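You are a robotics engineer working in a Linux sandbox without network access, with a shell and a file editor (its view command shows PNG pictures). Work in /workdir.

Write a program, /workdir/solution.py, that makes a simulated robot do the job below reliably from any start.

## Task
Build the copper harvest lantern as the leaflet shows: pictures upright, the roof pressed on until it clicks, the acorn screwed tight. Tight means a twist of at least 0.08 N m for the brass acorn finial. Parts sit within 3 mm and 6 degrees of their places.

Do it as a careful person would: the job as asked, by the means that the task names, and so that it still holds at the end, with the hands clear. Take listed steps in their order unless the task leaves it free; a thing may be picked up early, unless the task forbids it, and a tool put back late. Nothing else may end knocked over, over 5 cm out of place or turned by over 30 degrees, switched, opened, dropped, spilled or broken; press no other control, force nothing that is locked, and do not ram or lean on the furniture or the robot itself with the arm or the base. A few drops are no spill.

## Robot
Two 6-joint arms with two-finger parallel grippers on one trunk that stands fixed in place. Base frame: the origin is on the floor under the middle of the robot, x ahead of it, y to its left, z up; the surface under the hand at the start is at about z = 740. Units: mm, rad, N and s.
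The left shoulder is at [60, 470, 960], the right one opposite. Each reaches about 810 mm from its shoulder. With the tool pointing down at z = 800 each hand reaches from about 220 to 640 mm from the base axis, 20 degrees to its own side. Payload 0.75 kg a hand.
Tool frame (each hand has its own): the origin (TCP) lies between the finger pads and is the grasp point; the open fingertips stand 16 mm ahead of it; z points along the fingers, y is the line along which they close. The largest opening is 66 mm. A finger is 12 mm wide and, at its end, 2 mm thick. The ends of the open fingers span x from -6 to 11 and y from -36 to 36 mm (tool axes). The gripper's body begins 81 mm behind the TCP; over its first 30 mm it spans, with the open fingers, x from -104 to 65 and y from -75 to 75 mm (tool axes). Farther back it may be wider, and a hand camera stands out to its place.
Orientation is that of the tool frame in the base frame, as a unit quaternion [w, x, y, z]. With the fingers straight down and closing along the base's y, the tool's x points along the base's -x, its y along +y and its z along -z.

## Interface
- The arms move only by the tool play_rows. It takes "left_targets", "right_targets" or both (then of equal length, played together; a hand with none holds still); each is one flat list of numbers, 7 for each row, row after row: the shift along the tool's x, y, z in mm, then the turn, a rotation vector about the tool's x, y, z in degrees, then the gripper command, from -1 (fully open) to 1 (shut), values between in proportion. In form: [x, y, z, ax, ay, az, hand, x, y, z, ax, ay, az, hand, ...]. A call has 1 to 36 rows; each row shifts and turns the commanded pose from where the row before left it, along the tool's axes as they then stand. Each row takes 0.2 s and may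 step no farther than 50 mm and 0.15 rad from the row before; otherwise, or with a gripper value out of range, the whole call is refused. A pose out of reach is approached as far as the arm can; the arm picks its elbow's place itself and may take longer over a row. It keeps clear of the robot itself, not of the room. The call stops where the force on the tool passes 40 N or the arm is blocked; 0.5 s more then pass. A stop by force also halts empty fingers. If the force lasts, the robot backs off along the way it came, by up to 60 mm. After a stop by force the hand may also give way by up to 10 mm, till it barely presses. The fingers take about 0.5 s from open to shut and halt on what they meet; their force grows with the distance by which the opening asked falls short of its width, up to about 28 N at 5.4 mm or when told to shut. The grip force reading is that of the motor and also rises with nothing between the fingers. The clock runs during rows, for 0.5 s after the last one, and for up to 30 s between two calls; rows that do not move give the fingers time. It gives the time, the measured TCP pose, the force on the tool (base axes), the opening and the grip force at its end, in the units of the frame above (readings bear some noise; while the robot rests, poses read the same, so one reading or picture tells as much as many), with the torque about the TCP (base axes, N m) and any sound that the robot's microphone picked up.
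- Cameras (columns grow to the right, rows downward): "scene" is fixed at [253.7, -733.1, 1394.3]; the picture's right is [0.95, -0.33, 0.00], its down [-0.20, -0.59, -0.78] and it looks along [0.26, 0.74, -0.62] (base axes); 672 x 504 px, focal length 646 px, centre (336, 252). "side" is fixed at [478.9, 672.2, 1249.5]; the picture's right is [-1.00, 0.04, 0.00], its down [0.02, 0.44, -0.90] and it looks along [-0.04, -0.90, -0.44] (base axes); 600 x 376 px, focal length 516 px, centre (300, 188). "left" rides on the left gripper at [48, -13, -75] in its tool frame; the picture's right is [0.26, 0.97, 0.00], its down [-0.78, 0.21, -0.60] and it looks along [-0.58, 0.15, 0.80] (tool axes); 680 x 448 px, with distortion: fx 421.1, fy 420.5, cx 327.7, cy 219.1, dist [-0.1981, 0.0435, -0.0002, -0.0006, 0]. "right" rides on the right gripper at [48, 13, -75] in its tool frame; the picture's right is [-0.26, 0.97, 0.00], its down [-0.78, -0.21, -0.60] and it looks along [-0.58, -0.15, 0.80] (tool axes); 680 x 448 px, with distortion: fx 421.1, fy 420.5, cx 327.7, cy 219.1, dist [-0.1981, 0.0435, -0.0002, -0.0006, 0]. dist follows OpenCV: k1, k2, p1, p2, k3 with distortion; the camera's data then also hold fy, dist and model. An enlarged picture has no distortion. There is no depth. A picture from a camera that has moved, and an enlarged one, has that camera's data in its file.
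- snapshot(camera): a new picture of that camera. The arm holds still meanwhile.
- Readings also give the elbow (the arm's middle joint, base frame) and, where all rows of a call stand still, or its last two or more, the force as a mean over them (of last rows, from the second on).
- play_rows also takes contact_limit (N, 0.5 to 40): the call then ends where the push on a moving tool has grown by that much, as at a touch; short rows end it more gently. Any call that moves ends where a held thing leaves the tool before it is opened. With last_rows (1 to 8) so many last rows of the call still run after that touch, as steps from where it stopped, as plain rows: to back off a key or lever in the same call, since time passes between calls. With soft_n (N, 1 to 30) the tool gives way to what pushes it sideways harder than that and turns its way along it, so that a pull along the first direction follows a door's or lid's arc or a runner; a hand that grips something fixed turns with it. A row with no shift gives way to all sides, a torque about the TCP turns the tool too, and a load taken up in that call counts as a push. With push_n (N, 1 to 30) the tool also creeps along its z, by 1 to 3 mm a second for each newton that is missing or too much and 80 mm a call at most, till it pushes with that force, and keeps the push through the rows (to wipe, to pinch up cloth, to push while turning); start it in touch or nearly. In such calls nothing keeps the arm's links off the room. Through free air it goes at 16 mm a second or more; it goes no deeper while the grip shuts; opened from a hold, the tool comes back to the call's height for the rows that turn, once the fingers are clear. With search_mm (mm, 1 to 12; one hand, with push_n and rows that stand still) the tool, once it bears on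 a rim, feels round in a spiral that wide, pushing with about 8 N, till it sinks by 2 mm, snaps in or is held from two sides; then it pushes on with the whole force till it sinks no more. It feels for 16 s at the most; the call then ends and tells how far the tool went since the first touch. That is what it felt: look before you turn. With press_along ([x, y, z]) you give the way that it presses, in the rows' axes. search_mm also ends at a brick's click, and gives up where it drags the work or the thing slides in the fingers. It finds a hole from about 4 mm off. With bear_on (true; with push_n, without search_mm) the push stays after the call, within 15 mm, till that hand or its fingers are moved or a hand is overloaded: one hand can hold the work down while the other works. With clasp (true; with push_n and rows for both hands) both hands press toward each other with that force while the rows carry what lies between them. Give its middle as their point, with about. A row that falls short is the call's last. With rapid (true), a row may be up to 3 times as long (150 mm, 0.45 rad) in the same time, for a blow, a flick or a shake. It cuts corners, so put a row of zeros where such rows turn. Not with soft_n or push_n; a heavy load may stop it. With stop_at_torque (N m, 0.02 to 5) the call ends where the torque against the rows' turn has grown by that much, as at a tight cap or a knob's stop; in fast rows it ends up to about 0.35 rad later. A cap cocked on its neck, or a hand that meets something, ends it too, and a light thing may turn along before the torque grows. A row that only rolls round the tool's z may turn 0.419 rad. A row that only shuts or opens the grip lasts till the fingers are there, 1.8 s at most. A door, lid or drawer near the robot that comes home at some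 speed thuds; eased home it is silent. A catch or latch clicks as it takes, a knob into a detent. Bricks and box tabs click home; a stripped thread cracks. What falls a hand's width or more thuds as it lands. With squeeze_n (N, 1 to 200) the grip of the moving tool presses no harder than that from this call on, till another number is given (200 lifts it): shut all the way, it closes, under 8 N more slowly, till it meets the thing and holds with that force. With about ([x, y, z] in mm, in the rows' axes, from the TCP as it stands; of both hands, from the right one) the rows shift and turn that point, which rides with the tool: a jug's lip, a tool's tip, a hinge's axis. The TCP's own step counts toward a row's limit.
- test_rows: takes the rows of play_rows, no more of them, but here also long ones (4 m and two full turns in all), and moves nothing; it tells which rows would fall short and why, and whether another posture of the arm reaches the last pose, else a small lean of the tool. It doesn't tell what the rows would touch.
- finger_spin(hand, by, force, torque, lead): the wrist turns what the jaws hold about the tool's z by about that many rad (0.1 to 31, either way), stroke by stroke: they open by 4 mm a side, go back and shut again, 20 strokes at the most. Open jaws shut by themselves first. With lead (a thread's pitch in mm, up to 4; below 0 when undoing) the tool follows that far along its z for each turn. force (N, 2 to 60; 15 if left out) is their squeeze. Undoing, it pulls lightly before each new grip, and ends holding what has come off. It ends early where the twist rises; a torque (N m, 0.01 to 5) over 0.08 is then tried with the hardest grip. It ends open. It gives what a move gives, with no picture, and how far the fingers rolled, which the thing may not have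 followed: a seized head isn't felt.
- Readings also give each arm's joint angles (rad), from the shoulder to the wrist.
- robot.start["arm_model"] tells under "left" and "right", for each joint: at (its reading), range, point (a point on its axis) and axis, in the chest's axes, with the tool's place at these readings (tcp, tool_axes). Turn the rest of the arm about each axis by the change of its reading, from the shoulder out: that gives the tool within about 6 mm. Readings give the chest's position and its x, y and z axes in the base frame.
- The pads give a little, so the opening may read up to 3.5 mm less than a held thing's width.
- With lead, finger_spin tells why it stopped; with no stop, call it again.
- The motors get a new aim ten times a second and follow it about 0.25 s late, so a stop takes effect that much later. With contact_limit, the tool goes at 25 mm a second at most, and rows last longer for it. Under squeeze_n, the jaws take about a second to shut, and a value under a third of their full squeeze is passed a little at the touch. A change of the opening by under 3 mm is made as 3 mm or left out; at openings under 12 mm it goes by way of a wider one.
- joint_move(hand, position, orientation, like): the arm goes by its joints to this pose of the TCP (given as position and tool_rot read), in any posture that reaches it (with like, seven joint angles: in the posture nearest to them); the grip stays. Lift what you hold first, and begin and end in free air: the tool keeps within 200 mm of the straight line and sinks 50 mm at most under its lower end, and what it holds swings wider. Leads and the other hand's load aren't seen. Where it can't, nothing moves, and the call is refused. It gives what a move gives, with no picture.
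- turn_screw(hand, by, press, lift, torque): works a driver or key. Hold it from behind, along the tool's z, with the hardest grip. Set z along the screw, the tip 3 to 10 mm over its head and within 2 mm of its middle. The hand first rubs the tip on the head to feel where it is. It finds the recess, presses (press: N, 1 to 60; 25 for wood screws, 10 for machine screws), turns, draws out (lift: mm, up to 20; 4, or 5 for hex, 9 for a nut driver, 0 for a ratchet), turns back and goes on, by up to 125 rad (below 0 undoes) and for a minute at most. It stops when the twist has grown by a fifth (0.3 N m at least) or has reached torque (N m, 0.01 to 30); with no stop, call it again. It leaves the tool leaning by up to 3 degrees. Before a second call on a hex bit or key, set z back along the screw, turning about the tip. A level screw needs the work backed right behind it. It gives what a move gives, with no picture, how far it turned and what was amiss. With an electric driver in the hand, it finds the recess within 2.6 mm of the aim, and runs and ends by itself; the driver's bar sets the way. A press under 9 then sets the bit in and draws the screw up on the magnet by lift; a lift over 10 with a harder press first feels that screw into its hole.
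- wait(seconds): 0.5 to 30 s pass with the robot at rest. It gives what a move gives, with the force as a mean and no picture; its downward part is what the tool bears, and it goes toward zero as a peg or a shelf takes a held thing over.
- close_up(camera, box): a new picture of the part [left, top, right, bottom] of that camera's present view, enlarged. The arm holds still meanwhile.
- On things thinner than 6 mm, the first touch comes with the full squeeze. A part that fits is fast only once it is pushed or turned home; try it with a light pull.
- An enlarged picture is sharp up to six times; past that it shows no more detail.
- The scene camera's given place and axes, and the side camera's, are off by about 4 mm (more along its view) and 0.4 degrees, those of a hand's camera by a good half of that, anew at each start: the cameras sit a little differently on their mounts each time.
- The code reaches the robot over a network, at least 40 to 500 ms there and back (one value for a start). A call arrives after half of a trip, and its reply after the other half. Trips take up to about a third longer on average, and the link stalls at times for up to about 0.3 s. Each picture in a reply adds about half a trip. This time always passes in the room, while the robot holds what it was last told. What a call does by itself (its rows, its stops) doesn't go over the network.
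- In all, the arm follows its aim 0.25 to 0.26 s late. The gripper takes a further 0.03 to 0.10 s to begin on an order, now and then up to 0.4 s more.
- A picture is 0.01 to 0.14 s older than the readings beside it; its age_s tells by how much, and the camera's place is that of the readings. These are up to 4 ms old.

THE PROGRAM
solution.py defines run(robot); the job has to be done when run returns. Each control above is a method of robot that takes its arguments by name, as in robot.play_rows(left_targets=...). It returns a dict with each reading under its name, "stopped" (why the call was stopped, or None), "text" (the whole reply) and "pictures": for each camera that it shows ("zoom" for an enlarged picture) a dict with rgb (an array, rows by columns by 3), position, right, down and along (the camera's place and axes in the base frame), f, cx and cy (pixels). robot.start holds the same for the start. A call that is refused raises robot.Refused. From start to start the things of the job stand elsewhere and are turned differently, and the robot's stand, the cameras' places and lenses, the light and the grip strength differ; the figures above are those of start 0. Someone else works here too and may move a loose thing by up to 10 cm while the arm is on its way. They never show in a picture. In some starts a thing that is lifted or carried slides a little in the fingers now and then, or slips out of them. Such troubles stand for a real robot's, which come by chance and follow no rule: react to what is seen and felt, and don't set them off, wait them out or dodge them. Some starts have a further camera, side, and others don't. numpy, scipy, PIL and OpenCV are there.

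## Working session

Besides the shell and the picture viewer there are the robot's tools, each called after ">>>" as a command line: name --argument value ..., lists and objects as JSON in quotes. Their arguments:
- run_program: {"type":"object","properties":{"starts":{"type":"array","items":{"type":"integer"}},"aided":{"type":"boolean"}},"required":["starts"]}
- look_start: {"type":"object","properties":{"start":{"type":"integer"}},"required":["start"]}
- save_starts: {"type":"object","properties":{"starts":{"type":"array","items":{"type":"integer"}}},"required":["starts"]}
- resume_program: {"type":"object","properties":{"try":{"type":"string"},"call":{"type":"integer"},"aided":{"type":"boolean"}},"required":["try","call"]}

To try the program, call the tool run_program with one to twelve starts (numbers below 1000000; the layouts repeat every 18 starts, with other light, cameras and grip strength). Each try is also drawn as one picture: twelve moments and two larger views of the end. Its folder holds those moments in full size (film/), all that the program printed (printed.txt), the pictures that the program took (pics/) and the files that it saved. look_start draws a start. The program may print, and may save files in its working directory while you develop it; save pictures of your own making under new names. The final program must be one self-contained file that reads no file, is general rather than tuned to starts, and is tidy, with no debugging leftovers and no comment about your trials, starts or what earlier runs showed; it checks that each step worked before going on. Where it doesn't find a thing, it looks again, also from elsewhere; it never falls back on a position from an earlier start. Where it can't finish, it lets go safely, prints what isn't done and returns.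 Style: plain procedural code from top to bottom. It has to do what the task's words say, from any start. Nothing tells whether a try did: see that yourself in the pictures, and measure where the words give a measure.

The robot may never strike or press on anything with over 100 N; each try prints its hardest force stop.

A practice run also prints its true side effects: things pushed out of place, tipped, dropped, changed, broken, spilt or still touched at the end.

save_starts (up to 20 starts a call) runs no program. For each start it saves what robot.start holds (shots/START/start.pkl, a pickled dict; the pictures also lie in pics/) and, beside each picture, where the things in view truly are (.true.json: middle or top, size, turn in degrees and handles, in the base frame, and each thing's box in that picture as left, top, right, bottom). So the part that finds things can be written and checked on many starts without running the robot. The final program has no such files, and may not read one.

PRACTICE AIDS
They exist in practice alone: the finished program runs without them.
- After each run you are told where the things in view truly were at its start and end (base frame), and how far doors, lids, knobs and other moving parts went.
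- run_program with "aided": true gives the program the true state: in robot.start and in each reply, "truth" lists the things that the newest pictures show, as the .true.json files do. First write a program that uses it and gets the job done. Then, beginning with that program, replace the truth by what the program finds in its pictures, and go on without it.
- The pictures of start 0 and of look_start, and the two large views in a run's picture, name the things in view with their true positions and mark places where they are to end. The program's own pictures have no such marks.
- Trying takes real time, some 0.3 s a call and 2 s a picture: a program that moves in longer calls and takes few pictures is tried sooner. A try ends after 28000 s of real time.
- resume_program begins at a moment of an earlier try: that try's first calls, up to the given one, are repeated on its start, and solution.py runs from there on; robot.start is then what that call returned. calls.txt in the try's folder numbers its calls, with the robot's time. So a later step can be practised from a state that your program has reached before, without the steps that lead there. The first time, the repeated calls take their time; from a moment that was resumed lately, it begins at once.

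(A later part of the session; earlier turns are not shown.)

```bash
cd /workdir && cat src/90_job.py
```

```text
# ---------------------------------------------------------------- the steps of the job

GROOVE_X, GROOVE_Y, ROOF_SEAT = 48.1, 36.1, 122.0
SEATS = {
    "candle": Record(base="frame", places=[shift(z=BASE_TOP)], yaws=ROUND, gate=COLLAR_TOP - BASE_TOP, entry=126),
    "ring": Record(base="frame", places=[shift(z=COLLAR_TOP)], yaws=ROUND, gate=67, entry=120),
    "wide": Record(base="frame", places=[shift(0, side * GROOVE_Y, BASE_TOP) for side in SIGNS], yaws=QUARTERS[::2],
                   gate=POST_TOP - BASE_TOP, entry=126),
    "narrow": Record(base="frame", places=[shift(side * GROOVE_X, 0, BASE_TOP) for side in SIGNS], yaws=QUARTERS[1::2],
                     gate=POST_TOP - BASE_TOP, entry=126),
    "roof": Record(base="frame", places=[shift(z=ROOF_SEAT)], yaws=QUARTERS[::2], gate=POST_TOP - ROOF_SEAT, entry=30),
    "acorn": Record(base="roof", places=[shift(z=CHIMNEY_TOP)], yaws=ROUND, gate=STUD_TOP - CHIMNEY_TOP, entry=30)}
STROKE_END, PITCH, TIGHT = 2.65, 0.8, 0.12


def bring_frame_near():
    """Slides the frame to where a hand can work on it from straight above and the other can watch."""
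    frame, holder = things["frame"], things["holder"]
    hand, holder_shift = plan_holder()
    content = 1.0
    for _ in range(8):
        costs = work_spot_costs(hand, swept(holder, [holder_shift]))
        cost, way, in_the_way = plan_way(frame, costs, [holder], loose_things())
        print("frame", hand.name, holder_shift, costs[spot_cells(frame.pose[:2, 3])], cost, way, [t.name for t in in_the_way])
        if costs[spot_cells(frame.pose[:2, 3])] <= cost + content:
            return
        shifts = [np.r_[end - frame.pose[:2, 3], 0] for end in way]
        if in_the_way:
            move_aside(in_the_way[0], [swept(frame, shifts), swept(holder, [holder_shift])])
            continue
        for part in (shifts, [shifts[0], (shifts[0] + shifts[1]) / 2], shifts[:1]):
            plan = plan_drag(frame, part, others_than(frame))
            if plan is not None:
                drag(plan, frame)
                content += 1.0
                break
    raise Trouble("the frame cannot be brought near")


def slide_holder(step):
    """Slides the holder, square to its slots, by the pane that is to go in last."""
    holder = things["holder"]
    ground = swept(holder, [step])
    for thing in loose_things():
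        if length(ground[:, None] - footprint(thing)).min() < 20:
            move_aside(thing, [ground])
    others = [thing for thing in things.values() if thing.where != "holder" and thing is not holder]
    plan = plan_drag(next_panes()[-1], [step], others)
    if plan is None:
        raise Trouble("no hand can slide the holder")
    drag(plan, holder)


def bring_holder_near():
    step = plan_holder()[1]
    if step.any():
        slide_holder(step)


def put_holder_back():
    holder = things["holder"]
    if length((holder.home - holder.pose)[:2, 3]) > 30:
        normal = holder.pose[:3, 1] * (1, 1, 0)
        slide_holder(normal * (normal @ (holder.home - holder.pose)[:3, 3]))


def next_panes():
    """The panes that are not in the lantern yet: the wide ones first, and the far one of each kind first."""
    panes = [thing for thing in things.values() if thing.kind in PANE_HALF and thing.where != "lantern"]
    return sorted(panes, key=lambda pane: (pane.kind == "narrow", pane.where != "hand", -pane.pose[0, 3]))


def free_seats(kind):
    """The poses, in the axes of its base, in which a part of this kind is at home."""
    spec = SEATS[kind]
    taken = [thing.pose[:3, 3] for thing in riders(things["frame"]) if thing.kind == kind]
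    return [place @ spin(z=yaw) for place in spec.places for yaw in spec.yaws
            if all(length((things[spec.base].pose @ place)[:3, 3] - spot) > 20 for spot in taken)]


def foot_points(thing, place):
    """Points around the foot of a thing at this pose."""
    low, high = thing.shape.low - 8, thing.shape.high + 8
    return carry(place, np.array(list(product((low[0], high[0]), (low[1], high[1]), (-15, 35)))))


def bring_over_seat(thing):
    """Takes a part and holds it high over its seat, with the other hand watching; gives hand and seat."""
    spec, seats = SEATS[thing.kind], free_seats(thing.kind)
    base, screwed = things[spec.base], thing.kind == "acorn"
    for _ in range(4):
        plan = plan_move(thing, [base.pose @ seat for seat in seats], spec.entry, tilt=0.08 if screwed else 0.8)
        if plan is not None:
            break
        move_aside(thing)
    else:
        raise Trouble(f"no hand can bring the {thing.name} to its place")
    print(thing.name, plan.arm.name, TILT(plan.take), plan.cost)
    arm, seat, thing.seat = plan.arm, seats[plan.choice], inverse(things["frame"].pose) @ plan.goal
    busy = [shift(z=height) @ plan.goal @ spin(z=yaw) @ plan.grip.pose
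            for height in (spec.gate, spec.entry, 0) for yaw in (QUARTERS if screwed else [0])]
    post_watch(arm.other, foot_points(thing, shift(z=spec.gate) @ plan.goal), busy + [plan.near, plan.take, plan.above])
    pick_up(plan)
    travel(arm, joints_for(arm, holding(arm, shift(z=spec.entry) @ base.pose @ seat)))
    return arm, seat


def line_up_over(arm, base, seat, height):
    """Holds a part this high over its seat and corrects it until the pictures show it in line."""
    thing = arm.load
    for _ in range(4):
        goal = holding(arm, shift(z=height) @ base.pose @ seat)
        expect_free(slide(arm, goal, 12))
        settle(arm, goal, 0.4, thing.held[2, 3])
        measure_load(arm, views_of(foot_points(thing, thing.pose), cameras), base)
        miss = between(shift(z=height) @ base.pose @ seat, thing.pose)
        print("   over", miss * DEG)
        if length(miss[:2]) < 0.7 and length(miss[3:5]) < 0.02 and abs(miss[5]) * thing.shape.turns < 0.018:
            break


def lower_to(arm, place, height, pace):
    """Lowers a part toward this height over a place, and tells how high it gets."""
    expect_free(slide(arm, holding(arm, shift(z=height) @ place), pace, free=False))
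    print("   lower", height, between(place, arm.load.pose) * DEG, arm.force, sounds)
    return arm.load.pose[2, 3] - place[2, 3]


def enter(arm, seat, sunk):
    """Lowers a part until its foot has sunk so far into its seat; if it lands, lines it up anew."""
    thing, spec = arm.load, SEATS[arm.load.kind]
    base = things[spec.base]
    measure_load(arm, views_of(foot_points(thing, thing.pose), cameras), base)
    for _ in range(5):
        line_up_over(arm, base, seat, spec.gate + 4)
        if lower_to(arm, base.pose @ seat, spec.gate - sunk - 4, 3) < spec.gate - sunk:
            return
    raise Trouble(f"the {thing.name} does not go in")


def set_in(thing):
    """Sets a part into its seat in the frame, and sees that it sits there."""
    if thing.where == "lantern":
        return
    frame = things["frame"]
    arm, seat = bring_over_seat(thing)
    enter(arm, seat, 3.5)
    if lower_to(arm, frame.pose @ seat, -3, 8) > 2.5:
        measure_load(arm, views_of(carry(thing.pose, thing.shape.skin), cameras), frame)
        if lower_to(arm, frame.pose @ seat, -7, 3) > 2.5:
            raise Trouble(f"the {thing.name} does not go all the way down")
    let_go(arm, "lantern")
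    thing.pose = frame.pose @ seat
    withdraw(arm, UP * max(40, TABLE + POST_TOP + 35 - tool_pose(arm)[2, 3]))
    views = views_of(carry(thing.pose, thing.shape.skin), cameras)
    refit(views, [frame], FINE)
    KEEP(views)
    if not sits_at(views, thing, thing.pose, 0.35):
        lose_track(thing)
        raise Trouble(f"the {thing.name} does not sit in its place")


def set_pane_in(left_over):
    if len(next_panes()) > left_over:
        set_in(next_panes()[0])


def press_roof():
    """Presses the roof down with both fingertips on its chimney, harder and harder until it clicks."""
    roof, choices = things["roof"], []
    for arm, yaw in product(arms.values(), ROUND):
        tool = roof.pose @ grip_pose((0, 0, CHIMNEY_TOP), yaw, 0, FINGERTIP)
        crosswise = abs(unit(tool[:2, 3] - arm.shoulder[:2]) @ tool[:2, 1])
        choices.append((strain(joints_for(arm, shift(z=40) @ tool)) + 3 * crosswise, arm, tool))
    _, arm, tool = min(choices, key=lambda choice: choice[0])
    print("press", arm.name, sounds)
    make_way(arm, [tool, shift(z=40) @ tool])
    travel(arm, joints_for(arm, shift(z=40) @ tool))
    grip = inverse(roof.pose) @ tool
    look_at(arm, roof)
    arm.asked = 15.0
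    expect_free(slide(arm, shift(z=15) @ roof.pose @ grip))
    settle(arm, shift(z=15) @ roof.pose @ grip, 1.0)
    expect_free(slide(arm, shift(z=2) @ roof.pose @ grip, 4, free=False))
    for force in (10, 17, 24, 30, 30):
        if not has_clicked():
            play(arm, [arm.aim] * 8, push_n=force)
            lose_aim(arm)
            print("   push", force, between(roof.pose @ grip, tool_pose(arm)) * DEG, arm.force, sounds)
    withdraw(arm, 50 * UP)
    look_at(arm, roof)
    if not has_clicked():
        raise Trouble("the roof does not click")


def has_clicked():
    return any("snap" in sound or "click" in sound for sound in sounds)


def put_roof_on():
    if things["roof"].where != "lantern":
        sounds.clear()
        set_in(things["roof"])
    if not has_clicked():
        press_roof()


def roll_to_start(arm):
    expect_free(roll(arm, -STROKE_END - arm.side * arm.q[5]))


def set_acorn_on():
    """Sets the acorn on the stud and gives it a first stroke, so that its thread holds it."""
    acorn, roof = things["acorn"], things["roof"]
    arm, seat = bring_over_seat(acorn)
    roll_to_start(arm)
    enter(arm, seat @ spin(z=heading(inverse(roof.pose @ seat) @ acorn.pose)), -1.5)
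    expect_free(roll(arm, 2 * STROKE_END, 0.1))
    let_go(arm, "lantern", 14)
    acorn.hand, acorn.twists = arm, []


def acorn_grip(arm):
    """The tool's pose around the acorn on its stud, turned as the tool is now."""
    return pose(things["acorn"].pose[:3, 3] + (FINGERTIP + 4) * UP) @ spin(z=heading(tool_pose(arm))) @ spin(x=np.pi)


def extra_twist(acorn, count):
    """By how much the last twists exceed that of the free run, which is mostly the joint's friction."""
    return np.mean(acorn.twists[-count:]) - np.median(acorn.twists) if len(acorn.twists) > 8 else 0.0


def stroke(arm, acorn):
    """Turns the acorn as far as the wrist goes; tells whether it has got tight.

    As the twist rises the steps get short and bear down, so that the lantern does not turn along.
    """
    pressed = 0.0
    while arm.side * arm.q[5] < STROKE_END - 0.1:
        step, press = (0.1, 0.8 * (pressed < 8)) if extra_twist(acorn, 1) > TIGHT / 3 else (0.3, 0.0)
        expect_free(play(arm, [arm.aim @ shift(z=press) @ spin(z=step)]))
        acorn.twists.append(arm.torque[2])
        acorn.pose[2, 3] -= PITCH * step / (2 * np.pi)
        pressed += press
        NOTE(f"{arm.torque[2]:.2f}")
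        if extra_twist(acorn, 3) > TIGHT:
            return True
    return False


def screw_acorn_tight():
    """Screws the acorn on, stroke by stroke, and sees that it sits down on the chimney."""
    acorn, roof = things["acorn"], things["roof"]
    if acorn.where != "lantern":
        set_acorn_on()
    arm = acorn.hand
    if length((tool_pose(arm) - acorn_grip(arm))[:3, 3]) > 12:
        travel(arm, joints_for(arm, shift(z=45) @ acorn_grip(arm)))
        look_at(arm, acorn)
    for _ in range(12):
        roll_to_start(arm)
        acorn.pose[2, 3] = max(acorn.pose[2, 3], roof.pose[2, 3] + CHIMNEY_TOP)
        settle(arm, acorn_grip(arm), 0.6)
        shut_on(arm, acorn, acorn.width)
        tight = stroke(arm, acorn)
        print("   stroke", len(acorn.twists), NOTES().replace(" |", ""), carry(inverse(roof.pose), tool_pose(arm)[:3, 3]), extra_twist(acorn, 3))
        acorn.pose[:2, 3] = tool_pose(arm)[:2, 3]
        ease_off(arm)
        set_jaws(arm, acorn.width + 14)
        if tight:
            break
    else:
        raise Trouble("the acorn does not get tight")
    withdraw(arm, 60 * UP)
    views = look_around()
    before = things["frame"].pose
    find_again(things["frame"], views)
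    print("   lantern moved", between(before, things["frame"].pose) * DEG)
    views = best_views(acorn, views, 5)
    locate(views, roof)
    KEEP(views)
    if not sits_at(views, acorn, roof.pose @ shift(z=CHIMNEY_TOP), 0.35):
        raise Trouble("the acorn does not sit down on the chimney")


# ---------------------------------------------------------------- the job

STEPS = (("bring the frame near", bring_frame_near),
         ("set the candle in its socket", lambda: set_in(things["candle"])),
         ("lay the berry ring over the candle", lambda: set_in(things["ring"])),
         ("bring the panes in reach", bring_holder_near),
         ("slide the first pumpkin pane in", lambda: set_pane_in(3)),
         ("slide the second pumpkin pane in", lambda: set_pane_in(2)),
         ("slide the first leaf pane in", lambda: set_pane_in(1)),
         ("put the holder back", put_holder_back),
         ("slide the second leaf pane in", lambda: set_pane_in(0)),
         ("press the roof on until it clicks", put_roof_on),
         ("screw the acorn on tight", screw_acorn_tight))


def attempt(step, tries=5):
    """Does a step; after trouble, gets clear, looks again and tries anew."""
    for left in reversed(range(tries)):
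        try:
            check_table()
            return step()
        except (Trouble, robot.Refused) as trouble:
            print(f"Trouble: {trouble}.")
            recover()
            if not left:
                raise


def leave_tidy():
    """Puts down whatever a hand still holds and takes both arms clear."""
    for arm in arms.values():
        try:
            if arm.load is not None:
                move_aside(arm.load)
            go_to_rest(arm)
        except (Trouble, robot.Refused) as trouble:
            print(f"Trouble: {trouble}.")


def run(the_robot):
    meet_robot(the_robot)
    to_do = list(STEPS)
    try:
        survey()
        while to_do:
            SAVE(len(STEPS) - len(to_do))
            attempt(to_do[0][1])
            del to_do[0]
    except (Trouble, robot.Refused) as trouble:
        print(f"Giving up: {trouble}.")
    leave_tidy()
    print("Not done: " + "; ".join(name for name, _ in to_do) + "." if to_do else "The lantern is built.")
```

```bash
cd /workdir && cat src/10_geometry.py src/20_arms.py src/30_shapes.py
```

```text
"""Builds the copper harvest lantern: candle, berry ring, four panes, roof and acorn.

The program finds the parts by fitting their shapes to the edges in its pictures, calibrates both
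arms against those parts, and then sets each part in place while the other hand's camera watches.
Lengths are in mm and angles in rad. A pose is a 4 x 4 matrix in the base frame.
"""
from itertools import product
from types import SimpleNamespace as Record

import cv2
import numpy as np
from scipy import ndimage
from scipy.spatial import ConvexHull
from scipy.spatial.transform import Rotation

TABLE = 740.0
SIGNS = (1, -1)


class Trouble(Exception):
    """A step did not work out as planned."""


# ---------------------------------------------------------------- poses

def pose(position=(0, 0, 0), rotation=np.eye(3)):
    result = np.eye(4)
    result[:3, :3] = rotation
    result[:3, 3] = position
    return result


def shift(x=0.0, y=0.0, z=0.0):
    return pose((x, y, z))


def motion(vector):
    """The pose for three shifts and a rotation vector."""
    return pose(vector[:3], cv2.Rodrigues(np.array(vector[3:], float))[0])


def spin(x=0.0, y=0.0, z=0.0):
    return motion((0, 0, 0, x, y, z))


def inverse(a):
    return pose(-a[:3, 3] @ a[:3, :3], a[:3, :3].T)


def between(a, b):
    """The shifts and the rotation vector that lead from a to b, in the axes of a."""
    step = inverse(a) @ b
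    return np.r_[step[:3, 3], Rotation.from_matrix(step[:3, :3]).as_rotvec()]


def carry(a, points):
    return points @ a[:3, :3].T + a[:3, 3]


def length(vectors):
    return np.linalg.norm(vectors, axis=-1)


def dot(a, b):
    return (a * b).sum(-1)


def unit(vectors):
    return vectors / (length(vectors)[..., None] + 1e-12)


def heading(a):
    return np.arctan2(a[1, 0], a[0, 0])


def on_table(x, y, yaw=0.0):
    return shift(x, y, TABLE) @ spin(z=yaw)


def slopes(function, at):
    """The Jacobian of a vector function."""
    here = function(at)
    return np.array([(function(at + 1e-5 * e) - here) / 1e-5 for e in np.eye(len(at))]).T


def unknown(*sigma):
    """Numbers to be estimated, each expected within its sigma of zero."""
    return Record(sigma=np.hstack(sigma).astype(float), value=np.zeros(len(np.hstack(sigma))))


# ---------------------------------------------------------------- arms

UPPER_ARM, FOREARM, HAND, BEND = 305.85, 300.0, 199.75, 0.19595
LOWEST = np.array([-1.6, -1.3, 0.46, -2.6, 0.2, -2.98])
HIGHEST = np.array([1.9, 1.19, 2.9, 2.6, 2.15, 2.98])
EASE = np.array([0.2, 0.25, 0.55, 0.8, 0.3, 0.6])
FRICTION = np.array([5.0, 12.0, 6.0, 3.0, 3.0, 4.5]) / 1000
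JOINTS = [0, 1, 3, 4, 5, 6]
WIDEST = 66.0
HAND_TO_TOOL = spin(y=np.pi / 2)

robot = None
arms = {}
cameras = {}
things = {}
sounds = []


def links(arm, q):
    """The elbow, the wrist and the tool's pose at these joint readings."""
    upper = spin(z=arm.side * q[0]) @ spin(y=q[1] + BEND)
    elbow = arm.shoulder + UPPER_ARM * upper[:3, 2]
    lower = upper @ spin(y=q[2] - BEND - np.pi / 2)
    wrist = elbow + FOREARM * lower[:3, 0]
    tool = lower @ spin(x=arm.side * q[3]) @ spin(y=q[4]) @ spin(x=arm.side * q[5]) @ HAND_TO_TOOL
    tool[:3, 3] = wrist + HAND * tool[:3, 2]
    return elbow, wrist, tool


def read_joints(arm, tools):
    """The joint readings at which the robot would report a tool pose, or each of a stack of them."""
    x_axis, y_axis, z_axis, position = (tools[..., :3, k] for k in range(4))
    wrist = position - HAND * z_axis - arm.shoulder
    span = np.clip(length(wrist), 20, UPPER_ARM + FOREARM - 0.01)
    turn = np.arctan2(wrist[..., 1], wrist[..., 0])
    lean = (np.arctan2(length(wrist[..., :2]), wrist[..., 2])
            - np.arccos((UPPER_ARM ** 2 + span ** 2 - FOREARM ** 2) / (2 * UPPER_ARM * span)))
    fold = np.pi - np.arccos((UPPER_ARM ** 2 + FOREARM ** 2 - span ** 2) / (2 * UPPER_ARM * FOREARM))
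    ahead = np.stack([np.cos(turn) * np.sin(lean + fold), np.sin(turn) * np.sin(lean + fold), np.cos(lean + fold)], -1)
    aside = np.stack([-np.sin(turn), np.cos(turn), 0 * turn], -1)
    return np.stack([arm.side * turn, lean - BEND, fold + BEND,
                     arm.side * np.arctan2(dot(aside, z_axis), dot(np.cross(aside, ahead), z_axis)),
                     np.arccos(np.clip(dot(ahead, z_axis), -1, 1)),
                     arm.side * np.arctan2(dot(ahead, y_axis), -dot(ahead, x_axis))], -1)


def stand_error(arm, error):
    return pose(arm.shoulder) @ motion(error[:6]) @ pose(-arm.shoulder)


def tool_pose(arm, q=None, error=None):
    """Where the tool truly is, given the calibrated errors of the stand and the joints."""
    error = arm.error.value if error is None else error
    return stand_error(arm, error) @ links(arm, (arm.q if q is None else q) + error[6:12])[2]


def joints_for(arm, tools):
    """The joint readings at which the tool truly has each of these poses."""
    error = arm.error.value
    return read_joints(arm, inverse(stand_error(arm, error)) @ tools) - error[6:12]


def strain(q):
    """How awkward each posture is: 0 at ease, a few near a limit, infinite out of reach."""
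    room = np.minimum(q - LOWEST, HIGHEST - q)
    return np.where(room.min(-1) < 0, np.inf, (np.maximum(0, 1 - room / EASE) ** 2).sum(-1) * 3)


def take_readings(reply):
    """Notes each arm's state. The joint angles are sharpened with the finer position readings."""
    for name, arm in arms.items():
        def places(q):
            elbow, _, tool = links(arm, q)
            return np.r_[elbow, tool[:3, 3]]
        q = np.array(reply[name + "_joint angles"])[JOINTS]
        slope = slopes(places, q)
        miss = np.r_[reply[name + "_elbow"], reply[name + "_position"]] - places(q)
        arm.q = q + np.linalg.solve(slope.T @ slope + (0.1 / 0.0012) ** 2 * np.eye(6), slope.T @ miss)
        arm.opening = reply[name + "_gripper_width"]
        arm.force, arm.torque = np.array(reply[name + "_contact_force"]), np.array(reply[name + "_torque"])
        if arm.load is not None:
            arm.load.pose = tool_pose(arm) @ arm.load.held
    sounds.extend(line for line in reply["text"].splitlines() if line.startswith("heard"))
    return reply


def sag(arm, q):
    """How far each joint's command has to lie from the angle at which it is to rest."""
    elbow = UPPER_ARM * np.sin(q[1] + BEND)
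    forearm = FOREARM * np.sin(q[1] + q[2])
    return arm.bias + np.array([0, -1.8e-5 * (3 * elbow + 2 * forearm), -3.3e-5 * forearm, 0, 0, 0])


def lose_aim(arm):
    """The robot has set its command to where the tool was measured, which is only known roughly."""
    arm.aim, arm.adrift = links(arm, arm.q)[2], True


def regain_aim(arm):
    """Gives the present place as an absolute command, so that rows count from a known pose."""
    x, y, z, w = Rotation.from_matrix(arm.aim[:3, :3]).as_quat().tolist()
    try:
        take_readings(robot.joint_move(hand=arm.name, position=arm.aim[:3, 3].tolist(), orientation=[w, x, y, z],
                                       like=np.insert(arm.q, 2, 0).tolist()))
        arm.adrift = False
    except robot.Refused:
        pass


def play(arm, aims, **options):
    """Commands these tool poses, a row each."""
    rows = []
    for aim in aims:
        step = between(arm.aim, aim)
        parts = int(max(length(step[:3]) / 49, length(step[3:]) / 0.148)) + 1
        for part in range(parts, 0, -1):
            step = between(arm.aim, aim) / part
            rows.append([*step[:3], *np.degrees(step[3:]), 1 - 2 * arm.asked / WIDEST])
            arm.aim = arm.aim @ motion(step)
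    for first in range(0, len(rows), 36):
        targets = {arm.name + "_targets": np.ravel(rows[first:first + 36]).tolist()}
        reply = take_readings(robot.play_rows(**targets, **options))
        if reply["stopped"]:
            lose_aim(arm)
            break
    return reply


def follow(arm, path, free=True, **options):
    """Goes through these joint readings, leading each joint by its friction and its sag.

    At the end the lead is taken off, so that the joints stay put. In free air, what is left of
    the way improves the estimates of friction and sag.
    """
    aims, way, last = [], np.zeros(6), arm.q
    for q in path:
        moving = np.abs(q - last) > 0.0007
        way, last = np.where(moving, np.sign(q - last), way), np.where(moving, q, last)
        aims.append(links(arm, q + sag(arm, q) + way * arm.friction)[2])
    goal = path[-1]
    reply = play(arm, aims + [aims[-1], links(arm, goal + sag(arm, goal))[2]], **options)
    if free and not reply["stopped"]:
        miss = np.clip(goal - arm.q, -0.02, 0.02) * np.abs(way)
        arm.bias += 0.5 * miss
        arm.friction = np.clip(arm.friction + 0.15 * miss * way, 0.4 * FRICTION, 2 * FRICTION)
    return reply


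def shares(size):
    """The shares of a move of so many rows that are done after each row; it ends gently."""
    rows = int(np.ceil(size))
    return np.r_[np.arange(1, rows), rows - 0.35, rows] / rows if size > 0.3 else np.ones(1)


def swing(arm, a, b, pace):
    """Joint readings along the straight way in joint space, at most pace mm apart."""
    tools = [links(arm, a + (b - a) * t)[2] for t in np.linspace(0, 1, 5)]
    steps = np.array([between(p, q) for p, q in zip(tools, tools[1:])])
    size = 4 * max(length(steps[:, :3]).max(), 330 * length(steps[:, 3:]).max()) / pace
    return [a + (b - a) * t for t in shares(size)]


def line(arm, a, b, pace):
    """Joint readings along the straight way between two tool poses, or None if out of reach."""
    step = between(a, b)
    size = max(length(step[:3]), 330 * length(step[3:])) / pace
    path = joints_for(arm, np.array([a @ motion(step * t) for t in shares(size)]))
    if np.isinf(strain(path)).any() or np.abs(np.diff(path, axis=0)).max(initial=0) > 0.6:
        return None
    return list(path)


def slide(arm, goal, pace=20, **options):
    path = line(arm, tool_pose(arm), goal, pace)
    if path is None:
        raise Trouble(f"the {arm.name} hand cannot reach that far")
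    return follow(arm, path, **options)


def settle(arm, goal, within=0.6, ahead=0.0):
    """Corrects the tool until its point this far ahead of the TCP is within so many mm."""
    for _ in range(6):
        miss = between(goal @ shift(z=ahead), tool_pose(arm) @ shift(z=ahead))
        miss_in_room = goal[:3, :3] @ miss[:3]
        if max(length(miss_in_room[:2]), abs(miss_in_room[2]) / 2.5, 45 * length(miss[3:])) < within:
            break
        slide(arm, goal)


def ease_off(arm):
    """Commands the present posture, so that the hand neither pushes nor springs away."""
    return follow(arm, [arm.q], free=False)


def roll(arm, angle, pace=0.145):
    """Turns the tool about its own axis and leaves the other joints alone."""
    return play(arm, [arm.aim @ spin(z=angle * share) for share in shares(abs(angle) / pace)])


def set_jaws(arm, opening, **options):
    arm.asked = float(np.clip(opening, 0, WIDEST))
    return play(arm, [arm.aim] * 2, **options)


def pause(seconds=0.5):
    return take_readings(robot.wait(seconds=seconds))


def picture_pose(picture):
    axes = np.c_[picture["right"], picture["down"], picture["along"]]
    return pose(picture["position"], Rotation.from_matrix(axes).as_matrix())


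def meet_robot(the_robot):
    """Sets up the records of the arms and the cameras from the start readings."""
    global robot
    robot = the_robot
    for table in (arms, cameras, things, sounds):
        table.clear()
    for name, side in (("left", -1), ("right", 1)):
        error = unknown([6] * 3, [0.006] * 3, [0.015, 0.008, 0.008], [0.05] * 3, [3] * 3, [0.004] * 3)
        arms[name] = Record(name=name, side=side, shoulder=np.array([60.0, -470.0 * side, 960.0]), error=error,
                            bias=np.zeros(6), friction=FRICTION.copy(), asked=WIDEST, load=None, table=None)
    take_readings(robot.start)
    for name, picture in robot.start["pictures"].items():
        if name in arms:
            arm = cameras[name] = arms[name]
            tool = links(arm, np.array(robot.start["arm_model"][name]["at"])[JOINTS])[2]
            arm.mount = pose((47.8, 12.8 * arm.side, -75), (inverse(tool) @ picture_pose(picture))[:3, :3])
            arm.offset = pose(picture["position"] - (tool @ arm.mount)[:3, 3])
            lose_aim(arm)
        else:
            cameras[name] = Record(name=name, error=unknown([6, 6, 10], [0.008] * 3), table=None,
                                   eye=np.array(picture["position"]))
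    arms["left"].other, arms["right"].other = arms["right"], arms["left"]


# ---------------------------------------------------------------- shapes

BASE_TOP, COLLAR_TOP, POST_TOP = 16.0, 21.6, 128.0
PANE_HEIGHT, SLOT_FLOOR, SLOTS = 110.0, 8.0, (-57, -19, 19, 57)
PANE_HALF = {"wide": 44.3, "narrow": 32.3}
CHIMNEY_TOP, STUD_TOP = 56.2, 65.0
VOXEL, AURA = 2.0, 40.0


def solid(corners):
    """A convex solid: its face planes, and its edges with the normals on both sides."""
    corners = np.array(corners, float)
    hull = ConvexHull(corners)
    faces = hull.equations
    edges = [(*corners[np.delete(hull.simplices[f], k)], faces[f, :3], faces[g, :3])
             for f, near in enumerate(hull.neighbors) for k, g in enumerate(near)
             if g > f and faces[f, :3] @ faces[g, :3] < 0.99999]
    low, high = corners.min(0), corners.max(0)
    return Record(planes=faces[np.unique(faces.round(4), axis=0, return_index=True)[1]], edges=edges,
                  corners=corners, low=low, high=high, centre=(low + high) / 2, radius=length(high - low) / 2)


def block(xs, ys, zs, chamfer=(0, 0)):
    """A box whose top may be drawn in by a chamfer (inset, height)."""
    levels = ((zs[0], 0), (zs[1] - chamfer[1], 0), (zs[1], chamfer[0]))
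    return solid([(x, y, z) for z, inset in levels
                  for x in (min(xs) + inset, max(xs) - inset) for y in (min(ys) + inset, max(ys) - inset)])


def lathe(profile, sides=40, sector=(0, 2 * np.pi)):
    return solid([(r * np.cos(a), r * np.sin(a), z) for r, z in profile for a in np.linspace(*sector, sides + 1)])


def hoop(profile, sides=28):
    return [lathe(profile, 1, 2 * np.pi * np.array([k, k + 1]) / sides) for k in range(sides)]


def depth(one, points):
    """How far each point lies outside a solid; below zero inside."""
    return (points @ one.planes[:, :3].T + one.planes[:, 3]).max(-1)


def edge_points(solids, spacing=2.5):
    """Points along those edges of the solids that are edges of their union too."""
    rows = []
    for owner, one in enumerate(solids):
        for a, b, first, second in one.edges:
            count = max(1, round(length(b - a) / spacing))
            rows += [(*(a + (b - a) * t), *unit(b - a), *first, *second, length(b - a) / count / spacing, owner)
                     for t in (np.arange(count) + 0.5) / count]
    points, along, first, second, weight, owners = np.split(np.array(rows), [3, 6, 9, 12, 13], axis=1)
    cosine = (first * second).sum(1, keepdims=True)

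    def covered(normal, other, height):
        probes = points + 0.3 * unit(other - cosine * normal) + height * normal
        return np.any([(depth(one, probes) < 0) & (owners[:, 0] != k) for k, one in enumerate(solids)], axis=0)

    past_first, past_second = covered(first, second, -0.1), covered(second, first, -0.1)
    keep = ((covered(first, second, 0.1) | ~past_first) & (covered(second, first, 0.1) | ~past_second)
            & ~(past_first & past_second))
    first, second = np.where(past_second[:, None], second, first), np.where(past_first[:, None], first, second)
    return Record(points=points[keep], along=along[keep], first=first[keep], second=second[keep],
                  weight=np.minimum(weight[keep, 0], 1), sharp=cosine[keep, 0] < 0.8)


def thinned(points, spacing):
    return points[np.unique(np.floor(points / spacing), axis=0, return_index=True)[1]]


def make_shape(solids, colour, turns, rests=(np.eye(4),), filling=()):
    """A thing's shape: edges to match, a field of distances, and points in its body and on its skin.

    It looks the same in so many turns about its axis (0 if round), and lies on a table in its rests.
    """
    bulk = solids + list(filling)
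    low, high = np.min([s.low for s in bulk], axis=0), np.max([s.high for s in bulk], axis=0)
    corner = VOXEL * np.floor((low - AURA) / VOXEL)
    grid = np.stack(np.meshgrid(*[np.arange(a, b + AURA, VOXEL) for a, b in zip(corner, high)], indexing="ij"), -1)
    full = np.zeros(grid.shape[:3], bool)
    for one in bulk:
        box = tuple(slice(int(a), int(b) + 2) for a, b in zip((one.low - corner) / VOXEL, (one.high - corner) / VOXEL))
        full[box] |= depth(one, grid[box]) < 0.8
    field = ndimage.distance_transform_edt(~full, VOXEL) - ndimage.distance_transform_edt(full, VOXEL) + VOXEL * full
    skin = grid[full & ~ndimage.binary_erosion(full)]
    return Record(solids=solids, bulk=bulk, edges=edge_points(solids), colour=np.array(colour), turns=turns,
                  rests=rests, low=low, high=high, centre=(low + high) / 2, radius=length(high - low) / 2,
                  corner=corner, field=field.astype(np.float32), skin=thinned(skin, 6), body=grid[full])


def frame_solids():
    arc = [(1 - np.cos(a), 1 - np.sin(a)) for a in np.radians([0, 30, 60, 90])]
    solids = [solid([(a * (62 - 2.6 * max(i, u)), b * (50 - 2.6 * max(i, v)), z) for a in SIGNS for b in SIGNS
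                     for u, v in ((0, 0.6), (0.6, 0)) for i, j in arc for z in (2.6 * j, BASE_TOP - 2.6 * j)])]
    for a, b in product(SIGNS, SIGNS):
        for xs, ys in (((45.7, 55), (33.7, 43)), ((41.1, 45.7), (38.4, 43)),
                       ((50.4, 55), (29.1, 33.7)), ((41.1, 45.7), (29.1, 33.7))):
            solids.append(block(a * np.array(xs), b * np.array(ys), (BASE_TOP, POST_TOP), (0.85, 4)))
    return solids + hoop([(r, z) for r in (20.8, 24.6) for z in (BASE_TOP, COLLAR_TOP)])


def roof_solids():
    levels = ((59.5, 47.5, 0), (59.5, 47.5, 9.8), (18.2, 18.2, 33.3))
    return [solid([(a * x, b * y, z) for x, y, z in levels for a in SIGNS for b in SIGNS]),
            block((-17.6, 17.6), (-17.6, 17.6), (32.3, CHIMNEY_TOP)),
            lathe([(2.4, CHIMNEY_TOP), (2.4, STUD_TOP)], 12)]


def holder_solids():
    ys = [-75] + [y + side for y in SLOTS for side in (-2.7, 2.7)] + [75]
    return [block((-55, 55), (-75, 75), (0, SLOT_FLOOR))] + [
        block((-55, 55), rib, (SLOT_FLOOR, 24)) for rib in zip(ys[::2], ys[1::2])]


def pane_shape(half):
    top, faces = PANE_HEIGHT, (-1.8, 1.8)
    border = [block(xs, faces, zs) for xs, zs in (((-half, 7 - half), (0, top)), ((half - 7, half), (0, top)),
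                                                  ((7 - half, half - 7), (0, 7)), ((7 - half, half - 7), (top - 7, top)))]
    return make_shape(border, (-0.6, 0.42, 0.42), 2, [shift(y=top / 2, z=1.8) @ spin(x=np.pi / 2)],
                      [block((7 - half, half - 7), (-0.9, 0.9), (7, top - 7))])


def loaded_holder():
    """A stand-in for the holder while its panes are not known yet: narrow and wide ones in turn."""
    panes = [block((-half, half), (y - 1.8, y + 1.8), (SLOT_FLOOR, SLOT_FLOOR + PANE_HEIGHT))
             for y, half in zip(SLOTS, 2 * sorted(PANE_HALF.values()))]
    return make_shape(holder_solids() + panes, (-0.5, 0.33, 0.4), 1)


def make_shapes():
    """Colours are brightness, red over green and green over blue, as logarithms against the table."""
    upright = np.eye(4)
    candle = [lathe([(20, 0), (20, 72.5)]), lathe([(1.5, 71.5), (5, 81), (3.5, 87.5), (0, 94.5)], 16)]
    ring = hoop([(28.3, 2.1), (28.3, 9.6), (25.3, 11.6), (22.4, 9.6), (22.4, 2.1), (25.3, 0.1)])
    acorn = [lathe([(10, 0), (13.25, 2.3), (13.25, 12.3)], 24),
             lathe([(12, 12.3), (12, 17), (10.4, 25.2), (5.7, 31), (0, 36.2)], 24)]
    return {"frame": make_shape(frame_solids(), (-0.93, 0.36, 0.27), 2),
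            "roof": make_shape(roof_solids(), (-0.7, 0.57, 0.47), 2),
            "holder": make_shape(holder_solids(), (-0.4, 0.24, 0.38), 2), "loaded holder": loaded_holder(),
            "candle": make_shape(candle, (-0.1, 0.12, 0.23), 0, [upright, shift(-36, 0, 20) @ spin(y=np.pi / 2)]),
            "ring": make_shape(ring, (-0.9, 0.33, 0.1), 0),
            "acorn": make_shape(acorn, (-0.55, 0.26, 0.88), 0, [shift(-17, 0, 14.3) @ spin(y=1.69), upright]),
            "wide": pane_shape(PANE_HALF["wide"]), "narrow": pane_shape(PANE_HALF["narrow"])}


SHAPES = make_shapes()


def new_thing(name, kind, place, where="table"):
    """Where a thing is: on the "table", in the "holder", in a "hand" or in the "lantern"."""
    return Record(name=name, kind=kind, shape=SHAPES[kind], pose=place, where=where, astray=False, seat=None)


def moved(thing, place):
    """A stand-in for the thing at another pose."""
    return Record(**{**vars(thing), "pose": place})


def middle(thing):
    return carry(thing.pose, thing.shape.centre)


def riders(thing):
    """The things that move along with this one."""
    place = {"frame": "lantern", "holder": "holder"}.get(thing.kind)
    return [other for other in things.values() if other.where == place]
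```

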